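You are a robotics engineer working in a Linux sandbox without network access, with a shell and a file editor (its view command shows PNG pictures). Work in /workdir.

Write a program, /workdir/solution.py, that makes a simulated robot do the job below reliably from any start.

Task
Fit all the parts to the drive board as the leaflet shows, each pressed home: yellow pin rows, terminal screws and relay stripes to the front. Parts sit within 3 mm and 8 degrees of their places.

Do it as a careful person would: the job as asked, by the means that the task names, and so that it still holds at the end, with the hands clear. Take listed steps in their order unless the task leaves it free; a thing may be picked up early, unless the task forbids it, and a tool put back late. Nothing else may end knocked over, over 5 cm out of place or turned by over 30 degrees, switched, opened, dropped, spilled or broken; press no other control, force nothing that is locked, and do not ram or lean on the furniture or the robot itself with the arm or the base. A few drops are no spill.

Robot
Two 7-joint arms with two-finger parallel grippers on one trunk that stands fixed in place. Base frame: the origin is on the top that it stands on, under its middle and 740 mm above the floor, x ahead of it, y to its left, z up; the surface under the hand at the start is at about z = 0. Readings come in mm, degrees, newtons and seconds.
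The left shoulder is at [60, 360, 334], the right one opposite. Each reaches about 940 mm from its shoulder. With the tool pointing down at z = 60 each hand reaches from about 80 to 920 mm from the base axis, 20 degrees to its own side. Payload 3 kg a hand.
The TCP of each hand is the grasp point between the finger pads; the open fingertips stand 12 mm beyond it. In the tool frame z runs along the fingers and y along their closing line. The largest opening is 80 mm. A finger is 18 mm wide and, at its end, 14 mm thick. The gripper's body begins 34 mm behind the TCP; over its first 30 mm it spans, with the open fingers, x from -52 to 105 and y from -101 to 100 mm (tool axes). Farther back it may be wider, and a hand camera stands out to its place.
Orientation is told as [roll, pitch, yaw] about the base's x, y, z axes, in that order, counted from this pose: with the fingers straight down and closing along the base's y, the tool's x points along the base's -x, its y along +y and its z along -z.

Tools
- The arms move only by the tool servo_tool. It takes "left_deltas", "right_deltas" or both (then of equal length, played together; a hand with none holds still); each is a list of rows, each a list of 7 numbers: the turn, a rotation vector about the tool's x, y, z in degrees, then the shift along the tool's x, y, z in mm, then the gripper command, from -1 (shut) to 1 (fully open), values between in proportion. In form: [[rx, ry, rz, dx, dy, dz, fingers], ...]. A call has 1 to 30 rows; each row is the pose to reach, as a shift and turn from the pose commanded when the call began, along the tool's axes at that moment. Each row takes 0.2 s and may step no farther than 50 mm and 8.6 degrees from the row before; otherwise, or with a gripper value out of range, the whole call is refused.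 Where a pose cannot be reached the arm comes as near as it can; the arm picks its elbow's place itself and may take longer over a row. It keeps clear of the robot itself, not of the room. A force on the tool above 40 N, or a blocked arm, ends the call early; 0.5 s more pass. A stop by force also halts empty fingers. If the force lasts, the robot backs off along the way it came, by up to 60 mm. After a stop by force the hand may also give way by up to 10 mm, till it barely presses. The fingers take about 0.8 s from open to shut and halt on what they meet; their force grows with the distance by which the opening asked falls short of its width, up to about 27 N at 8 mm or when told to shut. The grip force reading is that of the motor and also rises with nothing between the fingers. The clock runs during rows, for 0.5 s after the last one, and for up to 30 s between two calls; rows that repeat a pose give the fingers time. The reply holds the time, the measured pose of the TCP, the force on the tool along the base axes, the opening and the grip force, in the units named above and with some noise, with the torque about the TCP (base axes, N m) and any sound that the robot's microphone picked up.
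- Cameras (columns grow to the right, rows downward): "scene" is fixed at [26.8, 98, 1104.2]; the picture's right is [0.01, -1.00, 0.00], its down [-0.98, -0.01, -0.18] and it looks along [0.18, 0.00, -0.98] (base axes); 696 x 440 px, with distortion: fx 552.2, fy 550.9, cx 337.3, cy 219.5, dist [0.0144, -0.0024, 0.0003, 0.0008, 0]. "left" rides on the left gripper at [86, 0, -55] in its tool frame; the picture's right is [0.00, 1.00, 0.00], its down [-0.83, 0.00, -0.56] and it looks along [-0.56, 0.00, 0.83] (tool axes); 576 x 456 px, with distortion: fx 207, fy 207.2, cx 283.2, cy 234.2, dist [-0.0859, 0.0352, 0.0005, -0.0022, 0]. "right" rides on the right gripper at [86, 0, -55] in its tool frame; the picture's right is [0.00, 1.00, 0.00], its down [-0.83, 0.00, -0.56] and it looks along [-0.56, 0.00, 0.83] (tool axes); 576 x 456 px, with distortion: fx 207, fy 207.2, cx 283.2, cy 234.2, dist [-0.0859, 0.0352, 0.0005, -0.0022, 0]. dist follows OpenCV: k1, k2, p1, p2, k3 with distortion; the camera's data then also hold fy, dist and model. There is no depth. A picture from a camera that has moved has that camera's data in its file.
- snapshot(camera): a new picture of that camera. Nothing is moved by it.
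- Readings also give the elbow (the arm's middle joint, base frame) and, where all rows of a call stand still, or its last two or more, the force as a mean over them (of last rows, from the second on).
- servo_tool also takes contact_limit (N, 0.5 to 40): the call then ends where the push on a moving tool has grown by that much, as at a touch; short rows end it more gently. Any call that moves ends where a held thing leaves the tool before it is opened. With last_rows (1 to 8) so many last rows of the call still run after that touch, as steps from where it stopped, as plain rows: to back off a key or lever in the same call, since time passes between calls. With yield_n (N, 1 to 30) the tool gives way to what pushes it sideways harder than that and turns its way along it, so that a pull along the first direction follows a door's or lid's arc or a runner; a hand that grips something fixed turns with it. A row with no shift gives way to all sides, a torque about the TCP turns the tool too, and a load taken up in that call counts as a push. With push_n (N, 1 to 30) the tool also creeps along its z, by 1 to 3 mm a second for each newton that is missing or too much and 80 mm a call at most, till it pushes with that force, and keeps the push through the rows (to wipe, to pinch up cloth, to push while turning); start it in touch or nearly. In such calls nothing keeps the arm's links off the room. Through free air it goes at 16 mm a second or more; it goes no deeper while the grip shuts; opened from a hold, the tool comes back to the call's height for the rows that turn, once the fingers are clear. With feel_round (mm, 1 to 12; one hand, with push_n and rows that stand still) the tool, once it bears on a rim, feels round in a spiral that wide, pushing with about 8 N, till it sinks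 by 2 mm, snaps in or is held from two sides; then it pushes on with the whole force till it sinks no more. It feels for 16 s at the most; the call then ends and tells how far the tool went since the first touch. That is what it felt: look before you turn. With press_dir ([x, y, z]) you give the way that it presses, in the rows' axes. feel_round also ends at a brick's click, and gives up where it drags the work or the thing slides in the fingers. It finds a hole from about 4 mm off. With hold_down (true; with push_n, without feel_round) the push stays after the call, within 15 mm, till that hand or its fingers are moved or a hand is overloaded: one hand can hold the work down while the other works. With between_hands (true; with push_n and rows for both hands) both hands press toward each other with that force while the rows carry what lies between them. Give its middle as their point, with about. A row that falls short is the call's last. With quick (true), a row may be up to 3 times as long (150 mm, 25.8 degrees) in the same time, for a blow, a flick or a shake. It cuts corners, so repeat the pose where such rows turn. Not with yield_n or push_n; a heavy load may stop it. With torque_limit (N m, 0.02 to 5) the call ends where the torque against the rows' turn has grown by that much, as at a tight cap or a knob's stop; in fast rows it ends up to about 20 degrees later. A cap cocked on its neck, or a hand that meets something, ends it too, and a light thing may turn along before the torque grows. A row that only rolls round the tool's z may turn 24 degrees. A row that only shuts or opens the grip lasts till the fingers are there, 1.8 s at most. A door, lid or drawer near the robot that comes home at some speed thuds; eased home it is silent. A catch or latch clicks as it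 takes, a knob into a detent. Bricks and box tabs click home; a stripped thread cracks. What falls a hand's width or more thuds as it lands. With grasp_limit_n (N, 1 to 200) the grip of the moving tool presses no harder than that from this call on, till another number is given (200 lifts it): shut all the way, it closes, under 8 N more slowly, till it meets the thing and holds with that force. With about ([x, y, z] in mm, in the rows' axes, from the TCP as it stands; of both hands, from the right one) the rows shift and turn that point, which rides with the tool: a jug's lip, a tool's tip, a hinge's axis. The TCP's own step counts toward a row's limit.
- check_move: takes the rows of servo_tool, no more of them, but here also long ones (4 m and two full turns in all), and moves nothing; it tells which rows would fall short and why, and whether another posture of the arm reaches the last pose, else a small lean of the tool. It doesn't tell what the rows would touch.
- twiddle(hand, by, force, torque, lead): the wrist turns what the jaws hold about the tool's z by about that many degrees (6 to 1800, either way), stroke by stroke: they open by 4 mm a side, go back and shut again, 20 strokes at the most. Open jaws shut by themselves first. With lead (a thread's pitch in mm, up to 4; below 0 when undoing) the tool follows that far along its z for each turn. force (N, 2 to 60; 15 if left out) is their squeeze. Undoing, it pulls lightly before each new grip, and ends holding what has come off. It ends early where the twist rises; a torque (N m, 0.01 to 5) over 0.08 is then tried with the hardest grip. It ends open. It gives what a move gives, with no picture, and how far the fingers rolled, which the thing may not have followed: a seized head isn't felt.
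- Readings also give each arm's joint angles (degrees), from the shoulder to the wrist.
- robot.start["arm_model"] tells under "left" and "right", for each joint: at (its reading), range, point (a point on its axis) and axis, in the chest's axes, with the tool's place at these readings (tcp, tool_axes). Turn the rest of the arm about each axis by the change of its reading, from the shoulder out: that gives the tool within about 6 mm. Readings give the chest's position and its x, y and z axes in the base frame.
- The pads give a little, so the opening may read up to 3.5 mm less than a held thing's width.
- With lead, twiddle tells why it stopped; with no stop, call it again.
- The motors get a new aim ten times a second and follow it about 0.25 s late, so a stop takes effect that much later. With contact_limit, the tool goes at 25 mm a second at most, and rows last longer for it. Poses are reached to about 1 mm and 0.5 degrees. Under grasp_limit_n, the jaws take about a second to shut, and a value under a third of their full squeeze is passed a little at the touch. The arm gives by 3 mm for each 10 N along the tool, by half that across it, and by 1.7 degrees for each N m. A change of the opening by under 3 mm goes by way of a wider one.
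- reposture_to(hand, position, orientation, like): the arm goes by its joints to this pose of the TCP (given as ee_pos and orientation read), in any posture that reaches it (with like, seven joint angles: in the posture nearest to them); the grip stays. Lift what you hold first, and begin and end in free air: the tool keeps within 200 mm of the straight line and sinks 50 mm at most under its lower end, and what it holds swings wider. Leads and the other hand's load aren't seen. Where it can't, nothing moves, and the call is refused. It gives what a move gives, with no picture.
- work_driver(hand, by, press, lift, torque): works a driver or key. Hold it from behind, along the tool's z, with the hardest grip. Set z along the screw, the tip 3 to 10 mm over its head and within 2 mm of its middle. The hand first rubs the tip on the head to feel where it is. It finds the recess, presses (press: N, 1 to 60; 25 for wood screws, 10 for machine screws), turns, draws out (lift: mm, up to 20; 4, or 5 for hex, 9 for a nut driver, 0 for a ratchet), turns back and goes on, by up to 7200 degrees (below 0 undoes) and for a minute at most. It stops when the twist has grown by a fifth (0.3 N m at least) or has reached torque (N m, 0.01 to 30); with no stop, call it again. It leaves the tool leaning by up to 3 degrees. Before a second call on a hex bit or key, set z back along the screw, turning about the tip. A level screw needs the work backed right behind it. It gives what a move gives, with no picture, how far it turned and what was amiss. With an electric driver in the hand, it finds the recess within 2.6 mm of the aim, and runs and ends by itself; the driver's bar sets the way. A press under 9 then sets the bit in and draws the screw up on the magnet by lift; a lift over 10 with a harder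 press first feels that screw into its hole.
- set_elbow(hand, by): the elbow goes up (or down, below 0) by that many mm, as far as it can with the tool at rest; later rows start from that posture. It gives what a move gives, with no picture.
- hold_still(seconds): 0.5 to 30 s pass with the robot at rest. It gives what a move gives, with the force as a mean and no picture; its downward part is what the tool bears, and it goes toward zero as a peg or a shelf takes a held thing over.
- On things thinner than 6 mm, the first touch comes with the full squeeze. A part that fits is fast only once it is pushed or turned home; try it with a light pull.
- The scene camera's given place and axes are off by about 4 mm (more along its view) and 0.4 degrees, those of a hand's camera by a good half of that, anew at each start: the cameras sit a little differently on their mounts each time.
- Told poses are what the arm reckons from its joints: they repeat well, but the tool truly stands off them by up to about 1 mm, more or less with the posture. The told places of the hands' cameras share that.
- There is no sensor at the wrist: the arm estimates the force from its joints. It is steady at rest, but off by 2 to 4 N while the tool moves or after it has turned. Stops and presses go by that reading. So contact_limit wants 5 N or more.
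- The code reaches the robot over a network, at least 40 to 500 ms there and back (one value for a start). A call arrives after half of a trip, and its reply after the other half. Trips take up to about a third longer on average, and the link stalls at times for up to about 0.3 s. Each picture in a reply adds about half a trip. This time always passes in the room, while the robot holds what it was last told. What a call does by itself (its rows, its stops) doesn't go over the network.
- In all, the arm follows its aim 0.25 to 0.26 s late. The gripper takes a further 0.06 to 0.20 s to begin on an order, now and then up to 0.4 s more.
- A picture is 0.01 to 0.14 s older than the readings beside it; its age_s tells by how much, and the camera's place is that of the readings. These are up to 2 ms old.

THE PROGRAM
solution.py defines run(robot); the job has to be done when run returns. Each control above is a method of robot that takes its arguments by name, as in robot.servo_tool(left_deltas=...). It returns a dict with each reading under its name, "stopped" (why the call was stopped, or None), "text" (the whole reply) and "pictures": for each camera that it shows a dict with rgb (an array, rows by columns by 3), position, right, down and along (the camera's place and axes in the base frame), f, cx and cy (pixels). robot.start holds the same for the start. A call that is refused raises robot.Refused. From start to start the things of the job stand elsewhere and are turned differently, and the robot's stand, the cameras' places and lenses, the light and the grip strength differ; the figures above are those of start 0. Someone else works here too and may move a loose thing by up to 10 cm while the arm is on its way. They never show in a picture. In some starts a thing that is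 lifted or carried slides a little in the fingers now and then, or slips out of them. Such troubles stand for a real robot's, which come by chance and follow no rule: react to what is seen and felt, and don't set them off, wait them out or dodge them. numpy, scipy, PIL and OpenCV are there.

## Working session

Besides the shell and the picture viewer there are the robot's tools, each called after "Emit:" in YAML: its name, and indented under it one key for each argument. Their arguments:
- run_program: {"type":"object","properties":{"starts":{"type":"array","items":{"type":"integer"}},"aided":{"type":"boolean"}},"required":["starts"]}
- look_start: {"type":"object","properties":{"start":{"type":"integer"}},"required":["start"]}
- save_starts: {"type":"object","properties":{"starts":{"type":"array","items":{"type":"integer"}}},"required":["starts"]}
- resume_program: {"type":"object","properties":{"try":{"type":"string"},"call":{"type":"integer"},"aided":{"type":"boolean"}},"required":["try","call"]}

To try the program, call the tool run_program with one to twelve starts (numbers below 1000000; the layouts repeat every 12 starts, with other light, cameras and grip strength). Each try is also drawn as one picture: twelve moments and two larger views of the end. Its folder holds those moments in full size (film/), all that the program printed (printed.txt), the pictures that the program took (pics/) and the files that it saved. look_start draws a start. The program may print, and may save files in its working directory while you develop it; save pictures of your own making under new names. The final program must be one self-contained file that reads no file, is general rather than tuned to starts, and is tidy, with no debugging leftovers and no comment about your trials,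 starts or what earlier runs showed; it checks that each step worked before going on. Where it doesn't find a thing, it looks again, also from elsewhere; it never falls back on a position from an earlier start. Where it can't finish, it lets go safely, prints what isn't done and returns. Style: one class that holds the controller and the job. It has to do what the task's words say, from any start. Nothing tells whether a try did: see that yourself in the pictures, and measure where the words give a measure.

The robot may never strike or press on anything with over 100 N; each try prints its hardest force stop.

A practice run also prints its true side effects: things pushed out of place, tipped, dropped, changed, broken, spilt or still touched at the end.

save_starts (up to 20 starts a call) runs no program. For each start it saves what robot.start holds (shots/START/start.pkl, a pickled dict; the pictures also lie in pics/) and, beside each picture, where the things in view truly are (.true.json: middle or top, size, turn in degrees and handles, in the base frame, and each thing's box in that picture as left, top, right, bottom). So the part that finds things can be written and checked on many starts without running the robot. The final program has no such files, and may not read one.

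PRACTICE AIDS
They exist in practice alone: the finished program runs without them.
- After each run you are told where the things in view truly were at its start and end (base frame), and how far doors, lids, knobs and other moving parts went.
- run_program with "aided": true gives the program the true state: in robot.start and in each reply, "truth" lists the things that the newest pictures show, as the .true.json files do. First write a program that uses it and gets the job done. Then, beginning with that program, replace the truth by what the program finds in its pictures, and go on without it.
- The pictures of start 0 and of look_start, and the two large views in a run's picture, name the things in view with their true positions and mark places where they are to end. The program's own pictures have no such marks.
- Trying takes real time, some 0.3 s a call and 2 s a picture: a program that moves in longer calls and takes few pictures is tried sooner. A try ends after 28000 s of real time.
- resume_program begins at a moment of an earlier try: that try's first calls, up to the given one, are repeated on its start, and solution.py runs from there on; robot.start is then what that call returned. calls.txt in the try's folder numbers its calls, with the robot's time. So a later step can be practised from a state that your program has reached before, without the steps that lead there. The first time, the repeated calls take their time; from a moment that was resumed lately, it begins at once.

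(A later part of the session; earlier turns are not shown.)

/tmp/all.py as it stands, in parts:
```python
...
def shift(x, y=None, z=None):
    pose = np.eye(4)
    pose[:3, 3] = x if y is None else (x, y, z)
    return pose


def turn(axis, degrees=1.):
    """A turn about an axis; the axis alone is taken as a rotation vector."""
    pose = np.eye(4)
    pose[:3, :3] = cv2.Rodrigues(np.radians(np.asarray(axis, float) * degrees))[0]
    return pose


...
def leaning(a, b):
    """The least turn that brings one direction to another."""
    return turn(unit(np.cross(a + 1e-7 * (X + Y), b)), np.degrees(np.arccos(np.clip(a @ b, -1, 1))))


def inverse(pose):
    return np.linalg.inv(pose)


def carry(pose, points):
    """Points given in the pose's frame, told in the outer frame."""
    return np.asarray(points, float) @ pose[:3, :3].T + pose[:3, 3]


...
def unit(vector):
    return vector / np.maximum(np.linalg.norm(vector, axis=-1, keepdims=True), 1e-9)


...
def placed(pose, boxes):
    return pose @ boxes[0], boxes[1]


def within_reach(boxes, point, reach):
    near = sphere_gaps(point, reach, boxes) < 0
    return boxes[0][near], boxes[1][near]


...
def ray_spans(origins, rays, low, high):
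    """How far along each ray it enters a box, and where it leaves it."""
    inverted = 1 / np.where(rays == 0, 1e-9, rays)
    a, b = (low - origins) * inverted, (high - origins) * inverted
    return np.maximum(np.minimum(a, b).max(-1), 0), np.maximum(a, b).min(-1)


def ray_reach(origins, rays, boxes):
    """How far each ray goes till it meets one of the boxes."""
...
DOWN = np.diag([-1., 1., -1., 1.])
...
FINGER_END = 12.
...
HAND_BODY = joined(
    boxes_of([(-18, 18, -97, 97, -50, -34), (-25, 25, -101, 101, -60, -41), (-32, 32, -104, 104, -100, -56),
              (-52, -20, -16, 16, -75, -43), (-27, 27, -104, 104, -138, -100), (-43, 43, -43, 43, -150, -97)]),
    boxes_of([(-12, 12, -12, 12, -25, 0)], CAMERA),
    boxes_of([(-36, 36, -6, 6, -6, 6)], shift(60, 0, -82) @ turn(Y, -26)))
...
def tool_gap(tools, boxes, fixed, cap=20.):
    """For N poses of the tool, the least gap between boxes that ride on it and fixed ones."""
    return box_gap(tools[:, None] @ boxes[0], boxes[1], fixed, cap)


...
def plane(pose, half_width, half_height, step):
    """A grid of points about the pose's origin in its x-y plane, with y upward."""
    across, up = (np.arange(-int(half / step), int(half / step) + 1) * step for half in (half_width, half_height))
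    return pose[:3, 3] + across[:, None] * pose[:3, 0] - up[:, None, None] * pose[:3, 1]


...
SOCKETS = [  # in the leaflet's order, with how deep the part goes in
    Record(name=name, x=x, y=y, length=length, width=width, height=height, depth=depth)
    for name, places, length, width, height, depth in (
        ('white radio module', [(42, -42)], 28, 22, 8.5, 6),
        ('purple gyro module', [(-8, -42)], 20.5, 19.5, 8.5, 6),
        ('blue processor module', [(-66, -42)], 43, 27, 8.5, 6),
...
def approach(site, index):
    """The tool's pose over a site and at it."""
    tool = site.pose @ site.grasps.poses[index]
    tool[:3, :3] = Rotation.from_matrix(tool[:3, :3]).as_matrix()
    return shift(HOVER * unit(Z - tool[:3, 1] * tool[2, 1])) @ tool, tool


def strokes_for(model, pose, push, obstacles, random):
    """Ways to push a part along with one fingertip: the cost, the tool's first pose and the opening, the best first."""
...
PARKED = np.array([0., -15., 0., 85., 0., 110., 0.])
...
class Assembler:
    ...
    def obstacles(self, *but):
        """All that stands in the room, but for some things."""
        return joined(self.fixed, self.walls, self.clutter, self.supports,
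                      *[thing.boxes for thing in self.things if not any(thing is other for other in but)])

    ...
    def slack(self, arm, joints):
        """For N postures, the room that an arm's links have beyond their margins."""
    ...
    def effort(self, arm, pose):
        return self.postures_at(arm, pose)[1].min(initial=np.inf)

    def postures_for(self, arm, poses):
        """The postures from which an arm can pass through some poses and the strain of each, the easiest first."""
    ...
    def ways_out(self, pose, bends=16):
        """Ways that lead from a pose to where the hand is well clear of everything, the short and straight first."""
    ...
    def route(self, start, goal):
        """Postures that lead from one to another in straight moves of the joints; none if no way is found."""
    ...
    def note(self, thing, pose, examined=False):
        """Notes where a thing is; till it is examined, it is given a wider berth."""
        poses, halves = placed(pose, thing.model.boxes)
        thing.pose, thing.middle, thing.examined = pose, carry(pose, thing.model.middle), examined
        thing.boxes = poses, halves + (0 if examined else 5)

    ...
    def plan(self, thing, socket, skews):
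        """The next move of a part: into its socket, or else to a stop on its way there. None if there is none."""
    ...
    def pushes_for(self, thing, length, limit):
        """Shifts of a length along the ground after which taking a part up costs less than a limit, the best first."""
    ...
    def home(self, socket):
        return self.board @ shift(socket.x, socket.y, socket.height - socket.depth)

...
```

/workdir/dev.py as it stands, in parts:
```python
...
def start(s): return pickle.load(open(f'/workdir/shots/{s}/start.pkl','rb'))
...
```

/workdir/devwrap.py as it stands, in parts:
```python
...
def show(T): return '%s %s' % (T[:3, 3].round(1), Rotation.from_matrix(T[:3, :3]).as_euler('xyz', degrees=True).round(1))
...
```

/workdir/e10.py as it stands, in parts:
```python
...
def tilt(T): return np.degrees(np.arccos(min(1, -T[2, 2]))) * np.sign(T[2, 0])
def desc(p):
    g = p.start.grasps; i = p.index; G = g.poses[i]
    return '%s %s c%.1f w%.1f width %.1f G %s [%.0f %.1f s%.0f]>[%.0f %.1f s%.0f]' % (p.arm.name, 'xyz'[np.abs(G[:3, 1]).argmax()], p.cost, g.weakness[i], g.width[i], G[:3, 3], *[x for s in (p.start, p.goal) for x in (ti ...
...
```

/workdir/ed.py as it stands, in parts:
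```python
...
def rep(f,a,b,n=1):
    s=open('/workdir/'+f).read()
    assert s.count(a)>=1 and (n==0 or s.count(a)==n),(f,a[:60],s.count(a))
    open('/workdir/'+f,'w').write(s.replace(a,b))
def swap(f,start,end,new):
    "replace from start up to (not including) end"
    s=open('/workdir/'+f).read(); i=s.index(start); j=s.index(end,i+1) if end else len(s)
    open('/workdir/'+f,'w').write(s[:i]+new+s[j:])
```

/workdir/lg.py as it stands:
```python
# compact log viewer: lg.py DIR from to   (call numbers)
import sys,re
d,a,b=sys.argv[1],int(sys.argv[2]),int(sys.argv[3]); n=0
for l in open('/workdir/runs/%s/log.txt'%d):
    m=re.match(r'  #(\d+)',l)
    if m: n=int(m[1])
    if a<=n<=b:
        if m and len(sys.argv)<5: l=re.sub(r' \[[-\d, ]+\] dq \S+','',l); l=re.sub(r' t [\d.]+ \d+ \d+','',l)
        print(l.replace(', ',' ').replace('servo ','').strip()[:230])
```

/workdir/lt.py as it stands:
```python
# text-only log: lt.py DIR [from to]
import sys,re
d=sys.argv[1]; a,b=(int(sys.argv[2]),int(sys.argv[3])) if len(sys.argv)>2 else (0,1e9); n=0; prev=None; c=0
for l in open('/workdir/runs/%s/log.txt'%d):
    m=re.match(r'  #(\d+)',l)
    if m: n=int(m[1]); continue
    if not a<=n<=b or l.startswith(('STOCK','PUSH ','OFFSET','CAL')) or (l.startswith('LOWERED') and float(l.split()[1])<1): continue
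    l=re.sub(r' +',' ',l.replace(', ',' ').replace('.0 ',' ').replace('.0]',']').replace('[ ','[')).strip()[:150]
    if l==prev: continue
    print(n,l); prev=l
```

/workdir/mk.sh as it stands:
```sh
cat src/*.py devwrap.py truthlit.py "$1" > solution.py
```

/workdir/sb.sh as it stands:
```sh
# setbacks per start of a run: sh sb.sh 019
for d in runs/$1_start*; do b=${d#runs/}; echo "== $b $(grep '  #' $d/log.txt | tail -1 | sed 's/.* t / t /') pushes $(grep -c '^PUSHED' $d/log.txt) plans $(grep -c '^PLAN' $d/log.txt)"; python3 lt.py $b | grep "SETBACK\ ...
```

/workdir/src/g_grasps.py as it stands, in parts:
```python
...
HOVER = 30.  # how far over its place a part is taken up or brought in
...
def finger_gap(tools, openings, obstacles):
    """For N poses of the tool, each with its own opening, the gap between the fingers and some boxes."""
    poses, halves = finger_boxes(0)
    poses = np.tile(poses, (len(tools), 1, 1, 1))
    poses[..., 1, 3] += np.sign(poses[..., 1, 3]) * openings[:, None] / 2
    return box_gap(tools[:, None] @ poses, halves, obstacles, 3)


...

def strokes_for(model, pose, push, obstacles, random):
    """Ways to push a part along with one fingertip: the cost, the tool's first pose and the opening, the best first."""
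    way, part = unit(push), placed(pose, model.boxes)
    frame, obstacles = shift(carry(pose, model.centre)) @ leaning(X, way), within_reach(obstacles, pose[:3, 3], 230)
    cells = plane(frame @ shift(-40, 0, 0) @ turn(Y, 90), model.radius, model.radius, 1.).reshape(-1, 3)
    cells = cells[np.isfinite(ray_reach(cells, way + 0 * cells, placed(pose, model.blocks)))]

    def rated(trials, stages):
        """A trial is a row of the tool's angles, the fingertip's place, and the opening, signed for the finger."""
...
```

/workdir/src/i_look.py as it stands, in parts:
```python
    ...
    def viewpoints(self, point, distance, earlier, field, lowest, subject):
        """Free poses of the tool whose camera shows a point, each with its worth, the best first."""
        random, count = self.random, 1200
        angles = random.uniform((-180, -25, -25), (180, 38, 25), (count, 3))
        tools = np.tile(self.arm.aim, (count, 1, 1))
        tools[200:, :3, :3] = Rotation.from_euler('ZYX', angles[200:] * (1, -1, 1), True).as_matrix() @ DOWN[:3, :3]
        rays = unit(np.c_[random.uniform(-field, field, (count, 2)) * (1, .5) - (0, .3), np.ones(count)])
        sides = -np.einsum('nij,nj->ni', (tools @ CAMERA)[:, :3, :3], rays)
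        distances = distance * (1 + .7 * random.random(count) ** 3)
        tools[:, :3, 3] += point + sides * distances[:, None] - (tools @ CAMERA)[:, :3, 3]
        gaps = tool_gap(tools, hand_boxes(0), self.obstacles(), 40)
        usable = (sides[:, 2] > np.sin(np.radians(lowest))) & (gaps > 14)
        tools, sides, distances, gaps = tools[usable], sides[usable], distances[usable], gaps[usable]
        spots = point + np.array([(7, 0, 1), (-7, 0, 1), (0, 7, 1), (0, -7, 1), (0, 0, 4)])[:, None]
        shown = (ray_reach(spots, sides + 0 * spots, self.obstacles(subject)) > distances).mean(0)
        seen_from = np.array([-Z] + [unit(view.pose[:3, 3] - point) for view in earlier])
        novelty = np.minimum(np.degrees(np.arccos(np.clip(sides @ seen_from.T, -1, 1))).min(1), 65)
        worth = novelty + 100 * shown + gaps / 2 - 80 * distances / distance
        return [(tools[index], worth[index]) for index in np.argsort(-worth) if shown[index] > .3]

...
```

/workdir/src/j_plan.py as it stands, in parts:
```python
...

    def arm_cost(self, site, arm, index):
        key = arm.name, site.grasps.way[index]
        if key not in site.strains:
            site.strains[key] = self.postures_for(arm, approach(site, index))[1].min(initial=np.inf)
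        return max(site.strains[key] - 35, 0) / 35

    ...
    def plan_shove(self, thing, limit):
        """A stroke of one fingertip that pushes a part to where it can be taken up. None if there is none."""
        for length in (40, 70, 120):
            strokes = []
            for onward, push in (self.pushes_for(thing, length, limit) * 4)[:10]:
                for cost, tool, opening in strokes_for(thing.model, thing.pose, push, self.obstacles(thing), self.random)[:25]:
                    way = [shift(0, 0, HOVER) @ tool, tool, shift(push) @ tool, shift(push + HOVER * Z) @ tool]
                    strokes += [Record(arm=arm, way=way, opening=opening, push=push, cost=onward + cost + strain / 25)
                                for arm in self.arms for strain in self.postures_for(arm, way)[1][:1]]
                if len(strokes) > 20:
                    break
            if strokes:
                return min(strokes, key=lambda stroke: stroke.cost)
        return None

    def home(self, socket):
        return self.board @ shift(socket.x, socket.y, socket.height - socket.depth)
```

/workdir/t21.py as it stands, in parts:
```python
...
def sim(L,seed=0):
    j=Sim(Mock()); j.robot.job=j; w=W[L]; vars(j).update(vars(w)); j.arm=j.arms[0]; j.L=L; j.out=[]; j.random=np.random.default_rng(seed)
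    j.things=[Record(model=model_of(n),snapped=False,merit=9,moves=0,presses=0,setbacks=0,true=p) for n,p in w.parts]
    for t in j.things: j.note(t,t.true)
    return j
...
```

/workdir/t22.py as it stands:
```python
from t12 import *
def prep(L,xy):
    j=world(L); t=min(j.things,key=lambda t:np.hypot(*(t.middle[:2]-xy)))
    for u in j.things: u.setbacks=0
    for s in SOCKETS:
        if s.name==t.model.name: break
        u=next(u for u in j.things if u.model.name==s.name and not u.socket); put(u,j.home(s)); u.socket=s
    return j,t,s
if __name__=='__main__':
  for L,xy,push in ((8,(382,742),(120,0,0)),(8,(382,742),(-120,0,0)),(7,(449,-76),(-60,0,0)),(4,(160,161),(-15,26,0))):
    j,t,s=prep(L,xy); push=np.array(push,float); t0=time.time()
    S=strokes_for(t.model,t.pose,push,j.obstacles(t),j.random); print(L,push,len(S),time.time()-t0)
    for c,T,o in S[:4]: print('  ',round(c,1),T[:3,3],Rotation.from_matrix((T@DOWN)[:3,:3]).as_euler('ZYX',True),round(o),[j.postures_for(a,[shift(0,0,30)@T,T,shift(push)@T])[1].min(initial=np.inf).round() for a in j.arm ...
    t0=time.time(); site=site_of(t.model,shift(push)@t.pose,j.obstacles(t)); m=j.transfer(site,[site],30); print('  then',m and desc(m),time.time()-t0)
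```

```bash
cd /workdir; cat > a.py <<'E'
from t22 import *
j,t,s=prep(5,(132,468))
for L in (40,70,120):
    t0=time.time(); P=j.pushes_for(t,L,45); print(L,[(round(c,1),p[:2].round().tolist()) for c,p in P],time.time()-t0)
    for c,p in P[:8]:
        S=strokes_for(t.model,t.pose,p,j.obstacles(t),j.random); t0=time.time()
        ok=[(k,round(c,1),a.name[0],tilt(T).round(),round(o),s.round()) for k,(c,T,o) in enumerate(S) for a in j.arms for s in j.postures_for(a,[shift(0,0,30)@T,T,shift(p)@T])[1][:1]]
        print('   ',p[:2].round(),len(S),ok[:3],round(time.time()-t0))
    if P: break
E
cat > b.py <<'E'
from t21 import *
j=sim(7); t=min(j.things,key=lambda t:np.hypot(*(t.middle[:2]-(84,582)))); u=next(u for u in j.things if 'radio' in u.model.name); j.note(u,j.home(SOCKETS[0]),True); j.note(t,t.true,True)
m=j.plan(t,SOCKETS[2],[0]); print(desc(m)); poses=approach(m.start,m.index); j.arm.opening=float(m.start.openings[m.index])
print(show(poses[1]) if 0 else poses[1].round(2)); print(j.postures_for(j.arm,poses))
for k,way in enumerate(itertools.islice(j.ways_out(poses[0]),8)):
    q,s=j.postures_for(j.arm,[*way[::-1],*poses[1:]]); print(k,way[-1][:3,3],len(q),q[:1].round(),s[:2],[len(j.route(PARKED,x)) for x in q[:2]], j.slack(j.arm,q[:2]) if len(q) else '')
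E
python3 a.py > v/a.txt 2>&1 & python3 b.py; wait; cat v/a.txt
```

```text
l x c13.7 w2.3 [-5 0.1 s196]>[-5 0.5 s174]
[[ -0.97  -0.24   0.08  83.89]
 [ -0.24   0.97   0.02 581.97]
 [ -0.09  -0.    -1.    19.26]
 [  0.     0.     0.     1.  ]]
(array([[-101.26,   11.56,   -7.17,  165.32, -119.07,   -7.35,   24.96],
       [-100.94,   12.93,   -3.4 ,  161.18, -135.71,   -8.26,   45.75],
       [-108.25,   10.25,   -2.55,  168.68, -107.08,   -5.67,   10.37]]), array([195.55, 201.35, 238.97]))
0 [157.07 539.72 119.68] 0 [] [] [] 
1 [110.72 535.5  156.59] 0 [] [] [] 
2 [ 54.82 531.62 165.54] 0 [] [] [] 
3 [ 83.89 523.83 165.54] 0 [] [] [] 
4 [207.13 510.82  96.7 ] 0 [] [] [] 
5 [149.19 468.87 158.09] 0 [] [] [] 
6 [ 10.3  539.49 219.2 ] 0 [] [] [] 
7 [157.48 539.49 219.2 ] 0 [] [] [] 
40 [(10.3, [40.0, 0.0]), (12.0, [39.0, 10.0]), (12.3, [28.0, 28.0]), (12.5, [35.0, 20.0]), (13.1, [20.0, 35.0])] 13.645488500595093
    [40.  0.] 89 [] 1
    [39. 10.] 91 [] 1
    [28. 28.] 57 [] 0
    [35. 20.] 70 [] 0
    [20. 35.] 61 [] 0
```

```bash
cd /workdir; cat > c.py <<'E'
from ed import *
swap('src/g_grasps.py','def strokes_for',None,'''def tools_at(point, angles):
    """N poses of the tool at a point, from their yaw, pitch and roll."""
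    tools = np.tile(shift(point), (len(angles), 1, 1))
    tools[:, :3, :3] = Rotation.from_euler('ZYX', angles, degrees=True).as_matrix()
    return tools @ DOWN


def strokes_for(thing, push, obstacles, angles, random):
    """Ways to push a part along with one fingertip: the cost, the tool's first pose and the opening, the best first.

    The search starts from some angles of the tool.
    """
    model, way, obstacles = thing.model, unit(push), within_reach(obstacles, thing.middle, 230)
    frame = shift(carry(thing.pose, model.centre)) @ leaning(X, way)
    cells = plane(frame @ shift(-40, 0, 0) @ turn(Y, 90), model.radius, model.radius, 1.).reshape(-1, 3)
    cells = cells[np.isfinite(ray_reach(cells, way + 0 * cells, placed(thing.pose, model.blocks)))]

    def rated(trials, stages):
        """A trial is a row of the tool's angles, the fingertip's place, and the opening, signed for the finger."""
        tools, tips, openings = tools_at(0, trials[:, :3]), carry(frame, trials[:, 3:6]), np.abs(trials[:, 6])
        axes, sideways = tools[:, :3, :3], np.copysign(openings / 2 + 7, trials[:, 6])
        tools[:, :3, 3] = tips - axes[..., 2] * FINGER_END - axes[..., 1] * sideways[:, None]
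        met = np.less(*ray_spans((cells - tips[:, None]) @ axes, (way @ axes)[:, None], (-8, -6, -20), (8, 6, -1)))
        aside = np.linalg.norm(met @ carry(inverse(frame), cells)[:, 1:], axis=1) / (met.sum(1) + 1e-9)
        slightness, askew = 15 / np.sqrt(met.sum(1) + 1) + aside / 2, 1 - np.abs(way @ axes)[:, :2].max(1)
        track = [shift(share * push) @ tools for share in np.linspace(0, 1, stages)]
        fingers = np.min([finger_gap(stage, openings, obstacles) for stage in track], 0)
        body = np.min([tool_gap(stage, HAND_BODY, obstacles, 12) for stage in track], 0)
        faults = np.maximum((.6 - fingers, 1.5 - body, 2.5 - finger_gap(tools, openings, thing.boxes), 40 * (askew - .3),
                             (1 - met.sum(1) / 2) * np.linalg.norm(trials[:, 4:6], axis=1) / 4), 0).sum(0)
        costs = np.where(faults < .1, slightness + 30 * askew + 3 * (1 - body / 12) ** 2, np.inf)
        return faults + np.maximum(slightness, 4) / 20, costs, tools, openings

    low, high = np.array([(-999, -55, -40, -model.radius - 14, -12, -10, -79), (999, 55, 40, -10, 12, 10, 79)])
    best = np.c_[random.choice(angles, 120), random.uniform(low, high, (120, 7))[:, 3:]]
    for spread in np.geomspace(3, .3, 30):
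        steps = random.normal(size=(len(best), 8, 7)) * spread * (3, 2, 2, 1, 1, 1, 8) * np.linspace(0, 1, 8)[:, None]
        trials = np.clip(best[:, None] + steps, low, high)
        best = trials[range(len(best)), rated(trials.reshape(-1, 7), 1)[0].reshape(len(best), -1).argmin(1)]
    return sorted((stroke for stroke in zip(*rated(best, 8)[1:]) if stroke[0] < np.inf), key=lambda stroke: stroke[0])
''')
swap('src/j_plan.py','        for length in (40, 70, 120):','    def home(','''        angles = self.random.uniform((-180, -55, -30), (180, 38, 30), (2000, 3))
        tools = tools_at(thing.middle + 12 * Z, angles)
        reachable = (row for row, tool in zip(angles, tools) if any(self.effort(arm, tool) < np.inf for arm in self.arms))
        angles, strokes = list(itertools.islice(reachable, 200)) or angles, []
        for length in (40, 70, 120):
            for onward, push in (self.pushes_for(thing, length, limit) * 5)[:10]:
                for cost, tool, opening in strokes_for(thing, push, self.obstacles(thing), angles, self.random)[:40]:
                    way = [shift(0, 0, HOVER) @ tool, tool, shift(push) @ tool, shift(push + HOVER * Z) @ tool]
                    strains = [(arm, self.strain_of(arm, way)) for arm in self.arms]
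                    strokes += [Record(arm=arm, way=way, opening=opening, push=push, cost=onward + cost + strain / 25)
                                for arm, strain in strains if strain < np.inf]
                if len(strokes) > 40:
                    break
            if strokes:
                break
        return min(strokes, key=lambda stroke: stroke.cost, default=None)

''')
rep('src/j_plan.py','''    def arm_cost(self''','''    def strain_of(self, arm, poses):
        """The least strain with which an arm can come from free air and pass through some poses."""
        least = self.postures_for(arm, poses)[1].min(initial=np.inf)
        if 100 < least < np.inf:
            ways = itertools.islice(self.ways_out(poses[0], 0), 12)
            if not any(len(self.postures_for(arm, [*way[::-1], *poses[1:]])[1]) for way in ways):
                return np.inf
        return least

    def arm_cost(self''')
rep('src/j_plan.py',"self.postures_for(arm, approach(site, index))[1].min(initial=np.inf)","self.strain_of(arm, approach(site, index))")
rep('src/i_look.py','''        angles = random.uniform((-180, -25, -25), (180, 38, 25), (count, 3))
        tools = np.tile(self.arm.aim, (count, 1, 1))
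        tools[200:, :3, :3] = Rotation.from_euler('ZYX', angles[200:] * (1, -1, 1), True).as_matrix() @ DOWN[:3, :3]
''','''        tools = tools_at(point, random.uniform((-180, -38, -25), (180, 25, 25), (count, 3)))
        tools[:200] = self.arm.aim
''')
E
python3 c.py; cat > a.py <<'E'
from t22 import *
def job(a):
  for seed in range(a[2]):
    j,t,s=prep(*a[:2]); j.random=np.random.default_rng(seed); j.arm.opening=0; j.reading={**j.reading,'left_grip_width':0}; t0=time.time(); m=j.plan(t,s,[0]); print(a,m and desc(m),round(time.time()-t0)); t0=time.time()
    if not m:
        k=j.plan_shove(t,45); print(a,k and (k.arm.name,k.push.round(),round(k.cost,1),round(k.opening),Rotation.from_matrix((k.way[1]@DOWN)[:3,:3]).as_euler('ZYX',True).round()),round(time.time()-t0),flush=True)
Pool(2).map(job,[(8,(382,742),3),(5,(132,468),1),(7,(84,582),1)],1)
E
timeout 570 python3 a.py
```

```text
(8, (382, 742), 3) None 7
(8, (382, 742), 3) ('left', array([-120.,    0.,    0.]), 43.5, 78, array([ 99., -29.,   9.])) 23
(8, (382, 742), 3) None 8
(8, (382, 742), 3) ('left', array([-120.,    0.,    0.]), 44.3, 79, array([ 96., -28.,   9.])) 24
(8, (382, 742), 3) None 9
(8, (382, 742), 3) ('left', array([-120.,    0.,    0.]), 44.7, 79, array([ 88., -31.,  17.])) 26
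(5, (132, 468), 1) None 8
(5, (132, 468), 1) None 135
(7, (84, 582), 1) l x c22.6 w2.3 [5 0.1 s196]>[5 0.1 s9] @[504 536   0] t0 56
```

```bash
cd /workdir; time timeout 575 python3 t21.py "[7,4]" | cut -c1-260; sh mk.sh e10.py
```

```text
L4 white radi [385 678   6]  90c 65s | l y c12.9 w1.2 [0 0.0 s9]>[0 0.0 s18] @[312 648  14] t0 | l x c9.0 w2.9 [-10 0.1 s33]>[-10 0.4 s145] !swung
L4 purple gyr [127 614   6]  65c 46s | l x c10.4 w2.3 [-5 0.0 s117]>[-5 0.5 s155] !swung
L4 blue proce [189 699  21]  60c 15s | l x c7.9 w2.3 [-5 0.0 s43]>[-5 0.5 s135] !swung
L4 red driver [378 545  11]  41c 15s | l y c6.3 w2.0 [-15 0.1 s27]>[-15 0.2 s131] !swung
L4 red driver [150 448  11]  50c 12s | l y c10.1 w2.1 [50 2.6 s129]>[50 1.6 s48] !swung
L4 yellow bla [406 314   2]  107c 36s | SHOVE r [-20. -35.   0.] c11.9 o68 t19 | r x c20.7 w3.0 [21 1.3 s16]>[21 0.7 s24] @[216  97  16] t86 | l x c9.7 w3.3 [-36 1.1 s14]>[50 3.1 s43] !swung
L4 blue blade [36 98  2]  71c 15s | r x c18.6 w3.3 [-9 1.1 s79]>[-9 0.5 s12] @[225  88  16] t86 | r x c9.1 w3.6 [46 1.3 s86]>[-40 1.0 s28]
L4 red blade  [160 161   2]  97c 50s | SHOVE r [-10.  39.   0.] c10.0 o37 t-14 | r x c25.5 w3.9 [-11 0.9 s16]>[-11 0.4 s19] @[209 136  16] t86 | l x c15.2 w3.4 [51 2.7 s188]>[-35 0.8 s116] !swung
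L4 orange ter [415 259  10]  27c 4s | r y c2.4 w1.3 [-5 0.0 s13]>[-5 0.1 s17] !swung
L4 green term [403 409  10]  53c 16s | l y c6.6 w1.3 [30 0.8 s119]>[30 0.6 s45] !swung
L4 green term [479 195  10]  55c 10s | l x c4.5 w1.3 [-25 0.3 s24]>[-25 0.4 s30] !swung
L4 black rela [291 221  11]  65c 16s | r x c8.9 w0.9 [-15 0.3 s20]>[60 1.9 s44] @[395 197   2] t15 !swung | r y c1.9 w0.7 [-0 0.0 s12]>[0 0.0 s17]
L4 calls 940 repost 290 slack -3 time 335
real	9m35.034s
user	0m0.533s
sys	0m0.088s
```

```bash
cd /workdir; pkill -f t21.py; python3 -c "import solution" && rm -f log.txt
```

```text
(no output)
```

Emit:
run_program:
  starts: [110,112,114,115,116,120]
  aided: true

```text
start 110: the program ran to its end; ended at 2559 s after 1095 calls; force stops 0; side effects: none; picture: runs/020_start110/film.png
truly, at the start (base frame, mm): blue processor module middle [397.0, 294.0, 10.0], turned -22.0 degrees; red driver module middle [440.0, 380.0, 8.0], turned 133.0 degrees; green terminal plug middle [478.0, -123.0, 10.0], turned 10.0 degrees; red driver module middle [421.0, 474.0, 11.0], turned -36.0 degrees; green terminal plug middle [221.0, -270.0, 10.0], turned -49.0 degrees; red driver module middle [336.0, 522.0, 11.0], turned 9.0 degrees; orange terminal plug middle [449.0, 62.0, 10.0], turned -92.0 degrees; black relay middle [398.0, -25.0, 12.0], turned 1.0 degrees; black relay middle [382.0, -132.0, 23.0], turned 89.0 degrees; red blade fuse middle [461.0, 21.0, 2.0], turned -50.0 degrees; blue blade fuse middle [412.0, 191.0, 6.0], turned 10.0 degrees; yellow blade fuse middle [287.0, -14.0, 2.0], turned 40.0 degrees; leaflet middle [605.0, 187.0, 133.0], turned -86.0 degrees; module pad middle [320.0, 402.0, 7.0], turned -90.0 degrees
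truly, at the end (base frame, mm): blue processor module middle [278.0, 207.0, 31.0], turned -90.0 degrees; purple gyro module middle [278.0, 148.0, 29.0], turned -90.0 degrees; white radio module middle [278.0, 98.0, 30.0], turned -91.0 degrees; red driver module middle [328.0, 224.0, 35.0], turned -90.0 degrees; green terminal plug middle [374.0, 224.0, 32.0], turned -90.0 degrees; red driver module middle [328.0, 184.0, 35.0], turned -90.0 degrees; green terminal plug middle [374.0, 144.0, 32.0], turned -90.0 degrees; red driver module middle [328.0, 144.0, 35.0], turned -90.0 degrees; green terminal plug middle [374.0, 184.0, 32.0], turned -89.0 degrees; orange terminal plug middle [374.0, 50.0, 32.0], turned -90.0 degrees; black relay middle [372.0, 98.0, 40.0], turned -90.0 degrees; black relay middle [328.0, 98.0, 40.0], turned -90.0 degrees; red blade fuse middle [338.0, 50.0, 34.0], turned -90.0 degrees; blue blade fuse middle [306.0, 50.0, 34.0], turned -90.0 degrees; yellow blade fuse middle [274.0, 50.0, 33.0], turned 90.0 degrees

start 112: the program ran to its end; ended at 2764 s after 1198 calls; force stops 0; side effects: none; picture: runs/020_start112/film.png
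truly, at the start (base frame, mm): blue processor module middle [189.0, 699.0, 21.0], turned 167.0 degrees; purple gyro module middle [127.0, 614.0, 5.0], turned -168.0 degrees; white radio module middle [385.0, 678.0, 6.0], turned -174.0 degrees; red driver module middle [378.0, 545.0, 11.0], turned 135.0 degrees; green terminal plug middle [271.0, -31.0, 10.0], turned 5.0 degrees; red driver module middle [150.0, 448.0, 11.0], turned -93.0 degrees; green terminal plug middle [403.0, 409.0, 10.0], turned 36.0 degrees; red driver module middle [125.0, 544.0, 11.0], turned 39.0 degrees; green terminal plug middle [479.0, 195.0, 10.0], turned 144.0 degrees; orange terminal plug middle [415.0, 259.0, 10.0], turned 45.0 degrees; black relay middle [291.0, 221.0, 12.0], turned -169.0 degrees; black relay middle [311.0, 119.0, 23.0], turned 93.0 degrees; red blade fuse middle [160.0, 161.0, 2.0], turned 9.0 degrees; yellow blade fuse middle [406.0, 314.0, 2.0], turned -134.0 degrees; slotted pad middle [255.0, 116.0, 8.0], turned -87.0 degrees; module pad middle [270.0, 652.0, 7.0], turned -90.0 degrees
truly, at the end (base frame, mm): blue processor module middle [228.0, 456.0, 31.0], turned -90.0 degrees; purple gyro module middle [228.0, 398.0, 30.0], turned -91.0 degrees; white radio module middle [228.0, 348.0, 30.0], turned -90.0 degrees; red driver module middle [278.0, 474.0, 35.0], turned -90.0 degrees; green terminal plug middle [324.0, 395.0, 32.0], turned -90.0 degrees; red driver module middle [278.0, 434.0, 35.0], turned -90.0 degrees; green terminal plug middle [324.0, 474.0, 32.0], turned -90.0 degrees; red driver module middle [278.0, 394.0, 35.0], turned -90.0 degrees; green terminal plug middle [324.0, 434.0, 32.0], turned -90.0 degrees; orange terminal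 plug middle [324.0, 300.0, 32.0], turned -90.0 degrees; black relay middle [322.0, 348.0, 40.0], turned -90.0 degrees; black relay middle [278.0, 348.0, 40.0], turned -90.0 degrees; red blade fuse middle [288.0, 301.0, 34.0], turned -90.0 degrees; blue blade fuse middle [256.0, 301.0, 33.0], turned -90.0 degrees; yellow blade fuse middle [224.0, 300.0, 34.0], turned -90.0 degrees

start 114: the program ran to its end; ended at 2429 s after 1140 calls; force stops 0; side effects: none; picture: runs/020_start114/film.png
truly, at the start (base frame, mm): blue processor module middle [443.0, 633.0, 7.0], turned -4.0 degrees; purple gyro module middle [305.0, 584.0, 19.0], turned 21.0 degrees; white radio module middle [208.0, 608.0, 6.0], turned -63.0 degrees; red driver module middle [205.0, 564.0, 11.0], turned 68.0 degrees; green terminal plug middle [401.0, 217.0, 16.0], turned -173.0 degrees; red driver module middle [241.0, 737.0, 4.0], turned -180.0 degrees; green terminal plug middle [460.0, 248.0, 10.0], turned -111.0 degrees; red driver module middle [395.0, 469.0, 17.0], turned -99.0 degrees; green terminal plug middle [87.0, 225.0, 10.0], turned 123.0 degrees; orange terminal plug middle [417.0, 182.0, 10.0], turned 74.0 degrees; black relay middle [346.0, 94.0, 23.0], turned -91.0 degrees; black relay middle [346.0, 42.0, 23.0], turned 89.0 degrees; red blade fuse middle [383.0, 115.0, 2.0], turned 81.0 degrees; blue blade fuse middle [456.0, 148.0, 2.0], turned -160.0 degrees; yellow blade fuse middle [411.0, 337.0, 6.0], turned 171.0 degrees; module pad middle [320.0, 602.0, 7.0], turned -90.0 degrees
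truly, at the end (base frame, mm): blue processor module middle [278.0, 406.0, 31.0], turned -90.0 degrees; purple gyro module middle [278.0, 348.0, 30.0], turned -90.0 degrees; white radio module middle [278.0, 298.0, 31.0], turned -90.0 degrees; red driver module middle [328.0, 384.0, 35.0], turned -90.0 degrees; green terminal plug middle [374.0, 384.0, 32.0], turned -90.0 degrees; red driver module middle [328.0, 344.0, 35.0], turned -90.0 degrees; green terminal plug middle [373.0, 424.0, 32.0], turned -90.0 degrees; red driver module middle [328.0, 424.0, 35.0], turned -90.0 degrees; green terminal plug middle [374.0, 344.0, 32.0], turned -90.0 degrees; orange terminal plug middle [374.0, 250.0, 32.0], turned -90.0 degrees; black relay middle [372.0, 298.0, 40.0], turned -90.0 degrees; black relay middle [328.0, 298.0, 41.0], turned -90.0 degrees; red blade fuse middle [338.0, 250.0, 34.0], turned -90.0 degrees; blue blade fuse middle [306.0, 250.0, 34.0], turned -90.0 degrees; yellow blade fuse middle [274.0, 250.0, 34.0], turned -90.0 degrees

start 115: the program ran to its end; ended at 4251 s after 1750 calls; force stops 0; side effects: none; picture: runs/020_start115/film.png
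truly, at the start (base frame, mm): blue processor module middle [84.0, 582.0, 7.0], turned 104.0 degrees; purple gyro module middle [410.0, 472.0, 5.0], turned 142.0 degrees; red driver module middle [366.0, 526.0, 11.0], turned 97.0 degrees; green terminal plug middle [449.0, -75.0, 10.0], turned 166.0 degrees; red driver module middle [297.0, 498.0, 25.0], turned -137.0 degrees; green terminal plug middle [149.0, 256.0, 10.0], turned -135.0 degrees; red driver module middle [229.0, 593.0, 25.0], turned -38.0 degrees; green terminal plug middle [228.0, -104.0, 10.0], turned -116.0 degrees; orange terminal plug middle [379.0, 324.0, 10.0], turned -49.0 degrees; black relay middle [353.0, 91.0, 23.0], turned -92.0 degrees; black relay middle [351.0, 39.0, 23.0], turned 88.0 degrees; red blade fuse middle [42.0, 218.0, 2.0], turned 44.0 degrees; blue blade fuse middle [198.0, 148.0, 8.0], turned 151.0 degrees; yellow blade fuse middle [128.0, -65.0, 2.0], turned 31.0 degrees; leaflet middle [520.0, 198.0, 133.0], turned -93.0 degrees; module pad middle [274.0, 540.0, 7.0], turned -88.0 degrees
truly, at the end (base frame, mm): blue processor module middle [228.0, 356.0, 31.0], turned -90.0 degrees; purple gyro module middle [228.0, 298.0, 30.0], turned -90.0 degrees; white radio module middle [228.0, 248.0, 31.0], turned -90.0 degrees; red driver module middle [366.0, 526.0, 11.0], turned 97.0 degrees; green terminal plug middle [324.0, 334.0, 32.0], turned -90.0 degrees; red driver module middle [278.0, 374.0, 35.0], turned -90.0 degrees; green terminal plug middle [324.0, 375.0, 32.0], turned -91.0 degrees; red driver module middle [278.0, 334.0, 35.0], turned -90.0 degrees; green terminal plug middle [324.0, 294.0, 32.0], turned -90.0 degrees; orange terminal plug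 middle [324.0, 200.0, 32.0], turned -90.0 degrees; black relay middle [322.0, 248.0, 40.0], turned -90.0 degrees; black relay middle [278.0, 248.0, 40.0], turned -90.0 degrees; red blade fuse middle [279.0, 139.0, 5.0], turned -3.0 degrees; blue blade fuse middle [256.0, 201.0, 34.0], turned -90.0 degrees; yellow blade fuse middle [224.0, 200.0, 34.0], turned -90.0 degrees
Not done: a red driver module is not fitted.
Not done: a red blade fuse is not fitted.

start 116: the program ran to its end; ended at 2658 s after 1126 calls; force stops 0; side effects: none; picture: runs/020_start116/film.png
truly, at the start (base frame, mm): blue processor module middle [146.0, 647.0, 7.0], turned 129.0 degrees; purple gyro module middle [197.0, 419.0, 5.0], turned -83.0 degrees; white radio module middle [228.0, 575.0, 6.0], turned -16.0 degrees; red driver module middle [382.0, 742.0, -2.0], turned -180.0 degrees; green terminal plug middle [358.0, -43.0, 10.0], turned 130.0 degrees; red driver module middle [205.0, 515.0, 11.0], turned 106.0 degrees; green terminal plug middle [457.0, 113.0, 10.0], turned 156.0 degrees; red driver module middle [297.0, 564.0, 25.0], turned -117.0 degrees; green terminal plug middle [171.0, 10.0, 10.0], turned 81.0 degrees; orange terminal plug middle [454.0, 43.0, 10.0], turned 52.0 degrees; black relay middle [358.0, 202.0, 24.0], turned 97.0 degrees; black relay middle [376.0, 78.0, 23.0], turned 90.0 degrees; red blade fuse middle [178.0, 179.0, 2.0], turned -4.0 degrees; blue blade fuse middle [438.0, 275.0, 2.0], turned 120.0 degrees; yellow blade fuse middle [133.0, -41.0, 2.0], turned 50.0 degrees; module pad middle [375.0, 621.0, 7.0], turned -92.0 degrees
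truly, at the end (base frame, mm): blue processor module middle [278.0, 406.0, 31.0], turned -90.0 degrees; purple gyro module middle [278.0, 348.0, 29.0], turned -90.0 degrees; white radio module middle [278.0, 298.0, 30.0], turned -90.0 degrees; red driver module middle [328.0, 344.0, 34.0], turned -90.0 degrees; green terminal plug middle [374.0, 345.0, 32.0], turned -90.0 degrees; red driver module middle [328.0, 384.0, 35.0], turned -90.0 degrees; green terminal plug middle [374.0, 424.0, 32.0], turned -90.0 degrees; red driver module middle [328.0, 424.0, 34.0], turned -90.0 degrees; green terminal plug middle [374.0, 385.0, 32.0], turned -90.0 degrees; orange terminal plug middle [374.0, 250.0, 32.0], turned -90.0 degrees; black relay middle [372.0, 298.0, 40.0], turned -90.0 degrees; black relay middle [328.0, 298.0, 41.0], turned -90.0 degrees; red blade fuse middle [338.0, 250.0, 33.0], turned -90.0 degrees; blue blade fuse middle [306.0, 250.0, 33.0], turned -90.0 degrees; yellow blade fuse middle [274.0, 250.0, 33.0], turned -90.0 degrees

start 120: the program ran to its end; ended at 2021 s after 966 calls; force stops 0; side effects: none; picture: runs/020_start120/film.png
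truly, at the start (base frame, mm): blue processor module middle [225.0, 228.0, 20.0], turned -19.0 degrees; purple gyro module middle [417.0, 501.0, 5.0], turned 83.0 degrees; white radio module middle [194.0, 424.0, 6.0], turned -70.0 degrees; red driver module middle [445.0, 360.0, 11.0], turned 20.0 degrees; green terminal plug middle [214.0, 157.0, 6.0], turned 84.0 degrees; red driver module middle [442.0, 452.0, 11.0], turned -9.0 degrees; green terminal plug middle [256.0, -167.0, 10.0], turned -68.0 degrees; red driver module middle [418.0, 19.0, 11.0], turned 131.0 degrees; green terminal plug middle [149.0, 106.0, 10.0], turned 160.0 degrees; orange terminal plug middle [185.0, -167.0, 10.0], turned 58.0 degrees; black relay middle [428.0, -66.0, 23.0], turned -90.0 degrees; black relay middle [426.0, -244.0, 18.0], turned -82.0 degrees; red blade fuse middle [290.0, -275.0, 2.0], turned 140.0 degrees; blue blade fuse middle [475.0, -54.0, 2.0], turned -94.0 degrees; yellow blade fuse middle [417.0, 45.0, 2.0], turned 43.0 degrees; leaflet middle [584.0, 209.0, 133.0], turned -87.0 degrees
truly, at the end (base frame, mm): blue processor module middle [278.0, 206.0, 31.0], turned -90.0 degrees; purple gyro module middle [278.0, 148.0, 28.0], turned -90.0 degrees; white radio module middle [278.0, 98.0, 30.0], turned -90.0 degrees; red driver module middle [328.0, 224.0, 35.0], turned -90.0 degrees; green terminal plug middle [374.0, 224.0, 32.0], turned -90.0 degrees; red driver module middle [328.0, 144.0, 35.0], turned -90.0 degrees; green terminal plug middle [374.0, 144.0, 32.0], turned -90.0 degrees; red driver module middle [328.0, 184.0, 35.0], turned -90.0 degrees; green terminal plug middle [374.0, 184.0, 32.0], turned -90.0 degrees; orange terminal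 plug middle [374.0, 50.0, 32.0], turned -90.0 degrees; black relay middle [372.0, 98.0, 40.0], turned -90.0 degrees; black relay middle [328.0, 98.0, 40.0], turned -90.0 degrees; red blade fuse middle [338.0, 50.0, 34.0], turned 90.0 degrees; blue blade fuse middle [306.0, 50.0, 34.0], turned -90.0 degrees; yellow blade fuse middle [274.0, 50.0, 33.0], turned -90.0 degrees
```

```bash
cd /workdir; cp -r src v/src_020; sh sb.sh 020 40
```

```text
== 020_start110  t 2558.7 2336 621  pushes 15 plans 24
1 96 no camera can get a view
1 345 the right arm finds no way to its parking place
1 475 the right arm stopped: the held thing left the tool
1 536 NUDGE yellow blade fuse [286.5 -14.1 1.8] left [-38.6 -10.4 0. ] c9.5 o74 t4
1 596 NUDGE blue blade fuse [411.9 191.4 5.6] left [20. 34.6 0. ] c10.5 o43 t4
1 611 the blue blade fuse is not where it was seen
1 633 NUDGE blue blade fuse [414.9 192.6 2.2] left [10.4 38.6 0. ] c12.5 o39 t-0
1 650 NUDGE blue blade fuse [419.4 226.5 2.5] right [20. 34.6 0. ] c14.4 o36 t-1
1 677 the fingers missed the blue blade fuse
1 687 NUDGE blue blade fuse [426.4 254.4 2. ] right [-10.4 38.6 0. ] c9.6 o43 t1
== 020_start112  t 2764.3 2461 649  pushes 17 plans 20
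1 145 no camera can get a view
1 594 NUDGE yellow blade fuse [405.8 313.7 1.9] right [-20. -34.6 0. ] c13.1 o73 t-16
1 758 NUDGE red blade fuse [154.2 163.1 2.3] right [-20. -34.6 0. ] c13 o63 t9
1 774 NUDGE red blade fuse [149.9 139.3 2.3] right [-20. -34.6 0. ] c10.7 o62 t-2
1 790 NUDGE red blade fuse [144.2 113.5 2.4] right [-28.3 28.3 0. ] c8 o64 t-13
1 799 NUDGE red blade fuse [144.3 113.6 2.5] right [-28.3 28.3 0. ] c9.1 o73 t-14
1 811 NUDGE red blade fuse [144. 113.3 2.3] right [-28.3 28.3 0. ] c8.4 o79 t-11
1 820 NUDGE red blade fuse [144.2 113.5 2.2] right [-28.3 28.3 0. ] c9.6 o47 t5
== 020_start114  t 2429.1 2527 784  pushes 15 plans 23
1 126 no camera can get a view
1 477 the red driver module is not where it was seen
1 491 no camera can get a view
1 620 NUDGE yellow blade fuse [410.8 336.3 5.6] left [10.4 -38.6 0. ] c11.2 o22 t26
1 700 NUDGE blue blade fuse [456.4 147.3 1.9] left [-40. 0. 0.] c11.4 o46 t-7
1 1001 the fingers missed the green terminal plug
== 020_start115  t 4250.7 4337 1919  pushes 13 plans 20
1 120 no camera can get a view
1 463 the red driver module is not where it was seen
1 541 no camera can get a view
1 578 the left arm finds no way there
1 578 no camera can get a view
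1 600 no red driver module is to be seen
1 600 UNFILLED red driver module
1 600 no camera can get a view
1 636 the left arm finds no way there
1 636 no camera can get a view
1 649 the left arm finds no way there
1 649 no camera can get a view
1 699 no red driver module is to be seen
1 699 UNFILLED red driver module
1 845 NUDGE red blade fuse [42.7 217.8 2.1] right [40. 0. 0.] c15.7 o59 t-26
1 872 NUDGE red blade fuse [65.5 208.6 2.2] right [38.6 -10.4 0. ] c12.8 o75 t-22
1 890 NUDGE red blade fuse [94.5 206.2 2.3] right [28.3 -28.3 0. ] c13.7 o64 t-27
1 912 NUDGE red blade fuse [112.5 185.5 2.2] right [-10.4 -38.6 0. ] c9.7 o51 t-24
1 926 NUDGE red blade fuse [97.8 158.2 2.4] right [34.6 -20. 0. ] c8.1 o40 t12
1 944 NUDGE red blade fuse [119.9 145.3 2.2] right [38.6 10.4 0. ] c9.2 o43 t12
1 956 NUDGE red blade fuse [154.2 147.6 2.5] right [-38.6 -10.4 0. ] c9.9 o37 t-10
1 967 NUDGE red blade fuse [116.8 145.2 2.3] right [-40. 0. 0.] c8.3 o50 t16
1 987 NUDGE red blade fuse [81.9 146.9 2.2] right [40. 0. 0.] c9.7 o49 t19
1 1003 NUDGE red blade fuse [113.9 141.5 2.1] right [-34.6 -20. 0. ] c7.8 o28 t-8
1 1012 UNFILLED red blade fuse
1 1043 NUDGE red blade fuse [247.9 72. 17.4] right [40. 0. 0.] c7.5 o34 t-19
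1 1060 NUDGE red blade fuse [282. 70.7 17.3] right [10.4 38.6 0. ] c7 o71 t-9
1 1072 NUDGE red blade fuse [289.4 96.8 17.6] right [0. 40. 0.] c7.7 o35 t23
1 1087 NUDGE red blade fuse [286.5 129.7 17. ] right [-34.6 20. 0. ] c8 o51 t-3
1 1098 the red blade fuse is not where it was seen
1 1120 the red blade fuse has moved
2 1131 the red blade fuse is not where it was seen
1 1177 no camera can get a view
1 1199 no red blade fuse is to be seen
1 1199 UNFILLED red blade fuse
1 1324 NUDGE green terminal plug [449.2 -74.9 10.2] left [-40. 0. 0.] c12.5 o72 t-10
1 1544 the red driver module is not where it was seen
1 1567 the left arm finds no way there
1 1567 no camera can get a view
1 1616 the red driver module is not where it was seen
== 020_start116  t 2657.9 2567 783  pushes 16 plans 22
1 125 no camera can get a view
1 486 there is no way to take up the red driver module
1 498 NUDGE red driver module [381.1 743. 0.2] left [120. 0. 0.] c30.9 o79 t-39
1 509 no camera can get a view
1 832 the right arm stopped: the held thing left the tool
== 020_start120  t 2020.9 2068 568  pushes 17 plans 19
1 105 no camera can get a view
1 129 NUDGE white radio module [193.9 423.1 6.3] left [10.4 -38.6 0. ] c26.4 o49 t-24
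1 396 NUDGE red driver module [441.3 452.2 10.8] left [0. 40. 0.] c11.4 o41 t-26
1 462 NUDGE yellow blade fuse [417.2 45.2 2.1] left [-0. -40. 0.] c12.2 o71 t-4
1 488 the fingers missed the yellow blade fuse
1 493 NUDGE yellow blade fuse [417.2 23.1 2. ] right [10.4 -38.6 0. ] c19.1 o24 t21
```

```bash
cd /workdir; cat t17.py | head -20; python3 lt.py 020_start112 750 870; python3 lg.py 020_start112 790 796 | cut -c1-150
```

```text
# reposture refusals vs. my metrics
from dev import *
def state(d,n,E=None):
    T=loadall(d+'/tape.pk'); r=[r for k,name,kw,r in T if k<=n and isinstance(r,dict) and 'time' in r][-1]
    j=Assembler(Record(start=dict(start(0)))); j.reading=r
    e=[e for e in E or loadall(d+'/events.pk') if e.n<=n][-1]; j.walls,j.clutter,j.supports,j.board,j.things=e.walls,e.clutter,e.supports,e.board,[Record(**{**vars(t),'model':model_of(t.model['model'])}) for t in e.things]
    for j.arm in j.arms: j.arm.aim,j.arm.rest,j.arm.opening=j.tool(),j.joints(),j.width()
    return j
if __name__=='__main__':
  for d in sum((rundirs(int(a)) for a in sys.argv[1:]),[]):
    T=loadall(d+'/tape.pk'); E=loadall(d+'/events.pk'); j=state(d,E[0].n,E); last=T[0][3]; ok=[]
    for n,name,kw,r in T:
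        if name=='reposture_to':
            h=kw['hand']; a=j.arms[HANDS.index(h)]; o=j.arms[1-HANDS.index(h)]; o.rest=np.array(last[o.name+'_joint angles']); q0,q1=np.array(last[h+'_joint angles']),np.array(kw['like']); Q=np.linspace(q0,q1,30); tl,c=arm_shape(h,Q)
            g=tool_gap(tl,hand_boxes(0),joined(j.fixed,j.walls,j.clutter,j.supports),200); s=j.slack(a,Q); ow=own_gap(tl,c)
            m=(g[0],g.min(),g[-1],s.min(),s[-1],ow.min(),ow[-1],joint_room(q1).min(),tl[:,2,3].min()-min(tl[[0,-1],2,3]))
            if isinstance(r,str): print(n,h[0],q0.round().astype(int),q1.round().astype(int),np.round(kw['position']),np.round(m).astype(int),r[:12],last[h+'_grip_width'])
            else: ok.append(m)
        if isinstance(r,dict) and 'time' in r: last=r
    print(len(ok),np.sort(ok,0)[:3].round())
752 FIT blue blade fuse e1.6 c1.7 r0.00 a0 rest [255.4 301.2 33.2] [-90.1 0. ] TRUE [256 301 33] -90 0
752 FILLED blue blade fuse
752 FILL red blade fuse 90 18
758 FIT red blade fuse e1.7 c1.6 r0.00 a0 rest [154.2 163.1 2.3] [-178.5 86.3] TRUE [155 162 2] 0 87
758 NUDGE red blade fuse [154.2 163.1 2.3] right [-20. -34.6 0. ] c13 o63 t9
774 FIT red blade fuse e1.7 c1.2 r0.00 a0 rest [149.9 139.3 2.3] [11.7 86.3] TRUE [151 139 2] 12 87
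774 NUDGE red blade fuse [149.9 139.3 2.3] right [-20. -34.6 0. ] c10.7 o62 t-2
790 FIT red blade fuse e1.8 c1.4 r0.00 a0 rest [144.2 113.5 2.4] [-167.5 86.3] TRUE [145 113 2] 13 87
790 NUDGE red blade fuse [144.2 113.5 2.4] right [-28.3 28.3 0. ] c8 o64 t-13
793 LOWERED 11.2
799 FIT red blade fuse e1.6 c1.5 r0.00 a0 rest [144.3 113.6 2.5] [-167.4 86.3] TRUE [145 113 2] 13 87
799 NUDGE red blade fuse [144.3 113.6 2.5] right [-28.3 28.3 0. ] c9.1 o73 t-14
802 LOWERED 11.1
811 FIT red blade fuse e1.5 c1.5 r0.00 a0 rest [144. 113.3 2.3] [-166.1 86.3] TRUE [145 113 2] 13 87
811 NUDGE red blade fuse [144. 113.3 2.3] right [-28.3 28.3 0. ] c8.4 o79 t-11
814 LOWERED 11.9
820 FIT red blade fuse e1.6 c1.7 r0.00 a0 rest [144.2 113.5 2.2] [-167.3 86.3] TRUE [145 113 2] 13 87
820 NUDGE red blade fuse [144.2 113.5 2.2] right [-28.3 28.3 0. ] c9.6 o47 t5
831 FIT red blade fuse e1.8 c1.6 r0.00 a0 rest [135.5 139.2 2.3] [-5.9 86.3] TRUE [136 139 2] -6 87
831 PLAN right x c29.2 w2.2 width 18.5 G [0. 10.5 17.3] [1 0.5 s18]>[1 0.3 s13] @[191 72 16] t86
837 AGAIN d [-0. 0.1 -0. ] r [-0. 0. 0.6] e1.2 c1.7 [135.6 139.2 2.3] [-6.5 86.3] TRUE [136 139 2] -6 87
845 AGAIN held d [-0.2 -0.1 -0.3] r [0. -2.6 -0. ] e1.9 c1.2 [200.5 72.2 47.2] [90.1 84. ] TRUE [202 72 47] 90 87
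847 LOWERED 1.1
854 FIT red blade fuse e2.6 c1.8 r0.00 a0 rest [201. 72.5 16.8] [90.6 86.3] TRUE [202 72 17] 90 87
854 PLAN right x c11.2 w4 width 18.5 G [0. 12.8 20.6] [51 3.6 s15]>[-35 0.8 s55] SOCKET
860 AGAIN d [0.1 0.4 0.1] r [1.1 0. -0.9] e1.5 c0.9 [200.8 72.9 16.8] [91.9 86.3] TRUE [202 72 17] 90 87
866 AGAIN held d [-0.1 0.1 -0.1] r [-0. -0.4 0. ] e2.5 c0.6 [287.5 300.1 62.7] [-90.3 0.5] TRUE [288 300 63] -90 1
#790 r 2 [91.3 107.2 54.9] [-15.5 -35.1 -134.6] F [0.8 1.5 0.7] w 0.0 24.5
FIT red blade fuse e1.8 c1.4 r0.00 a0 rest [144.2 113.5   2.4] [-167.5   86.3] TRUE [145.0 113.0 2.0] 13.0 87
NUDGE red blade fuse [144.2 113.5   2.4] right [-28.3  28.3   0. ] c8.0 o64 t-13
#792 r 18 [185.3 118.2 52.4] [12.3 -2.5 -44.4] F [0.1 2.4 3.9] w 63.6 0.1
#793 r 11 [185.9 118.3 33.8] [12.2 -2.6 -44.6] F [-0.3 -1.5 1.0] w 63.6 0.0 stopped in row 6 (right hand): the force on the tool changed by as much as
LOWERED 11.2
#794 r 4 [186.5 117.7 63.5] [12.3 -2.5 -44.6] F [1.3 -0.4 0.5] w 63.6 0.2
#795 r 12 [131.4 70.7 63.3] [-18.7 -29.1 -93.3] F [0.3 0.0 -3.8] w 0.0 19.6
```

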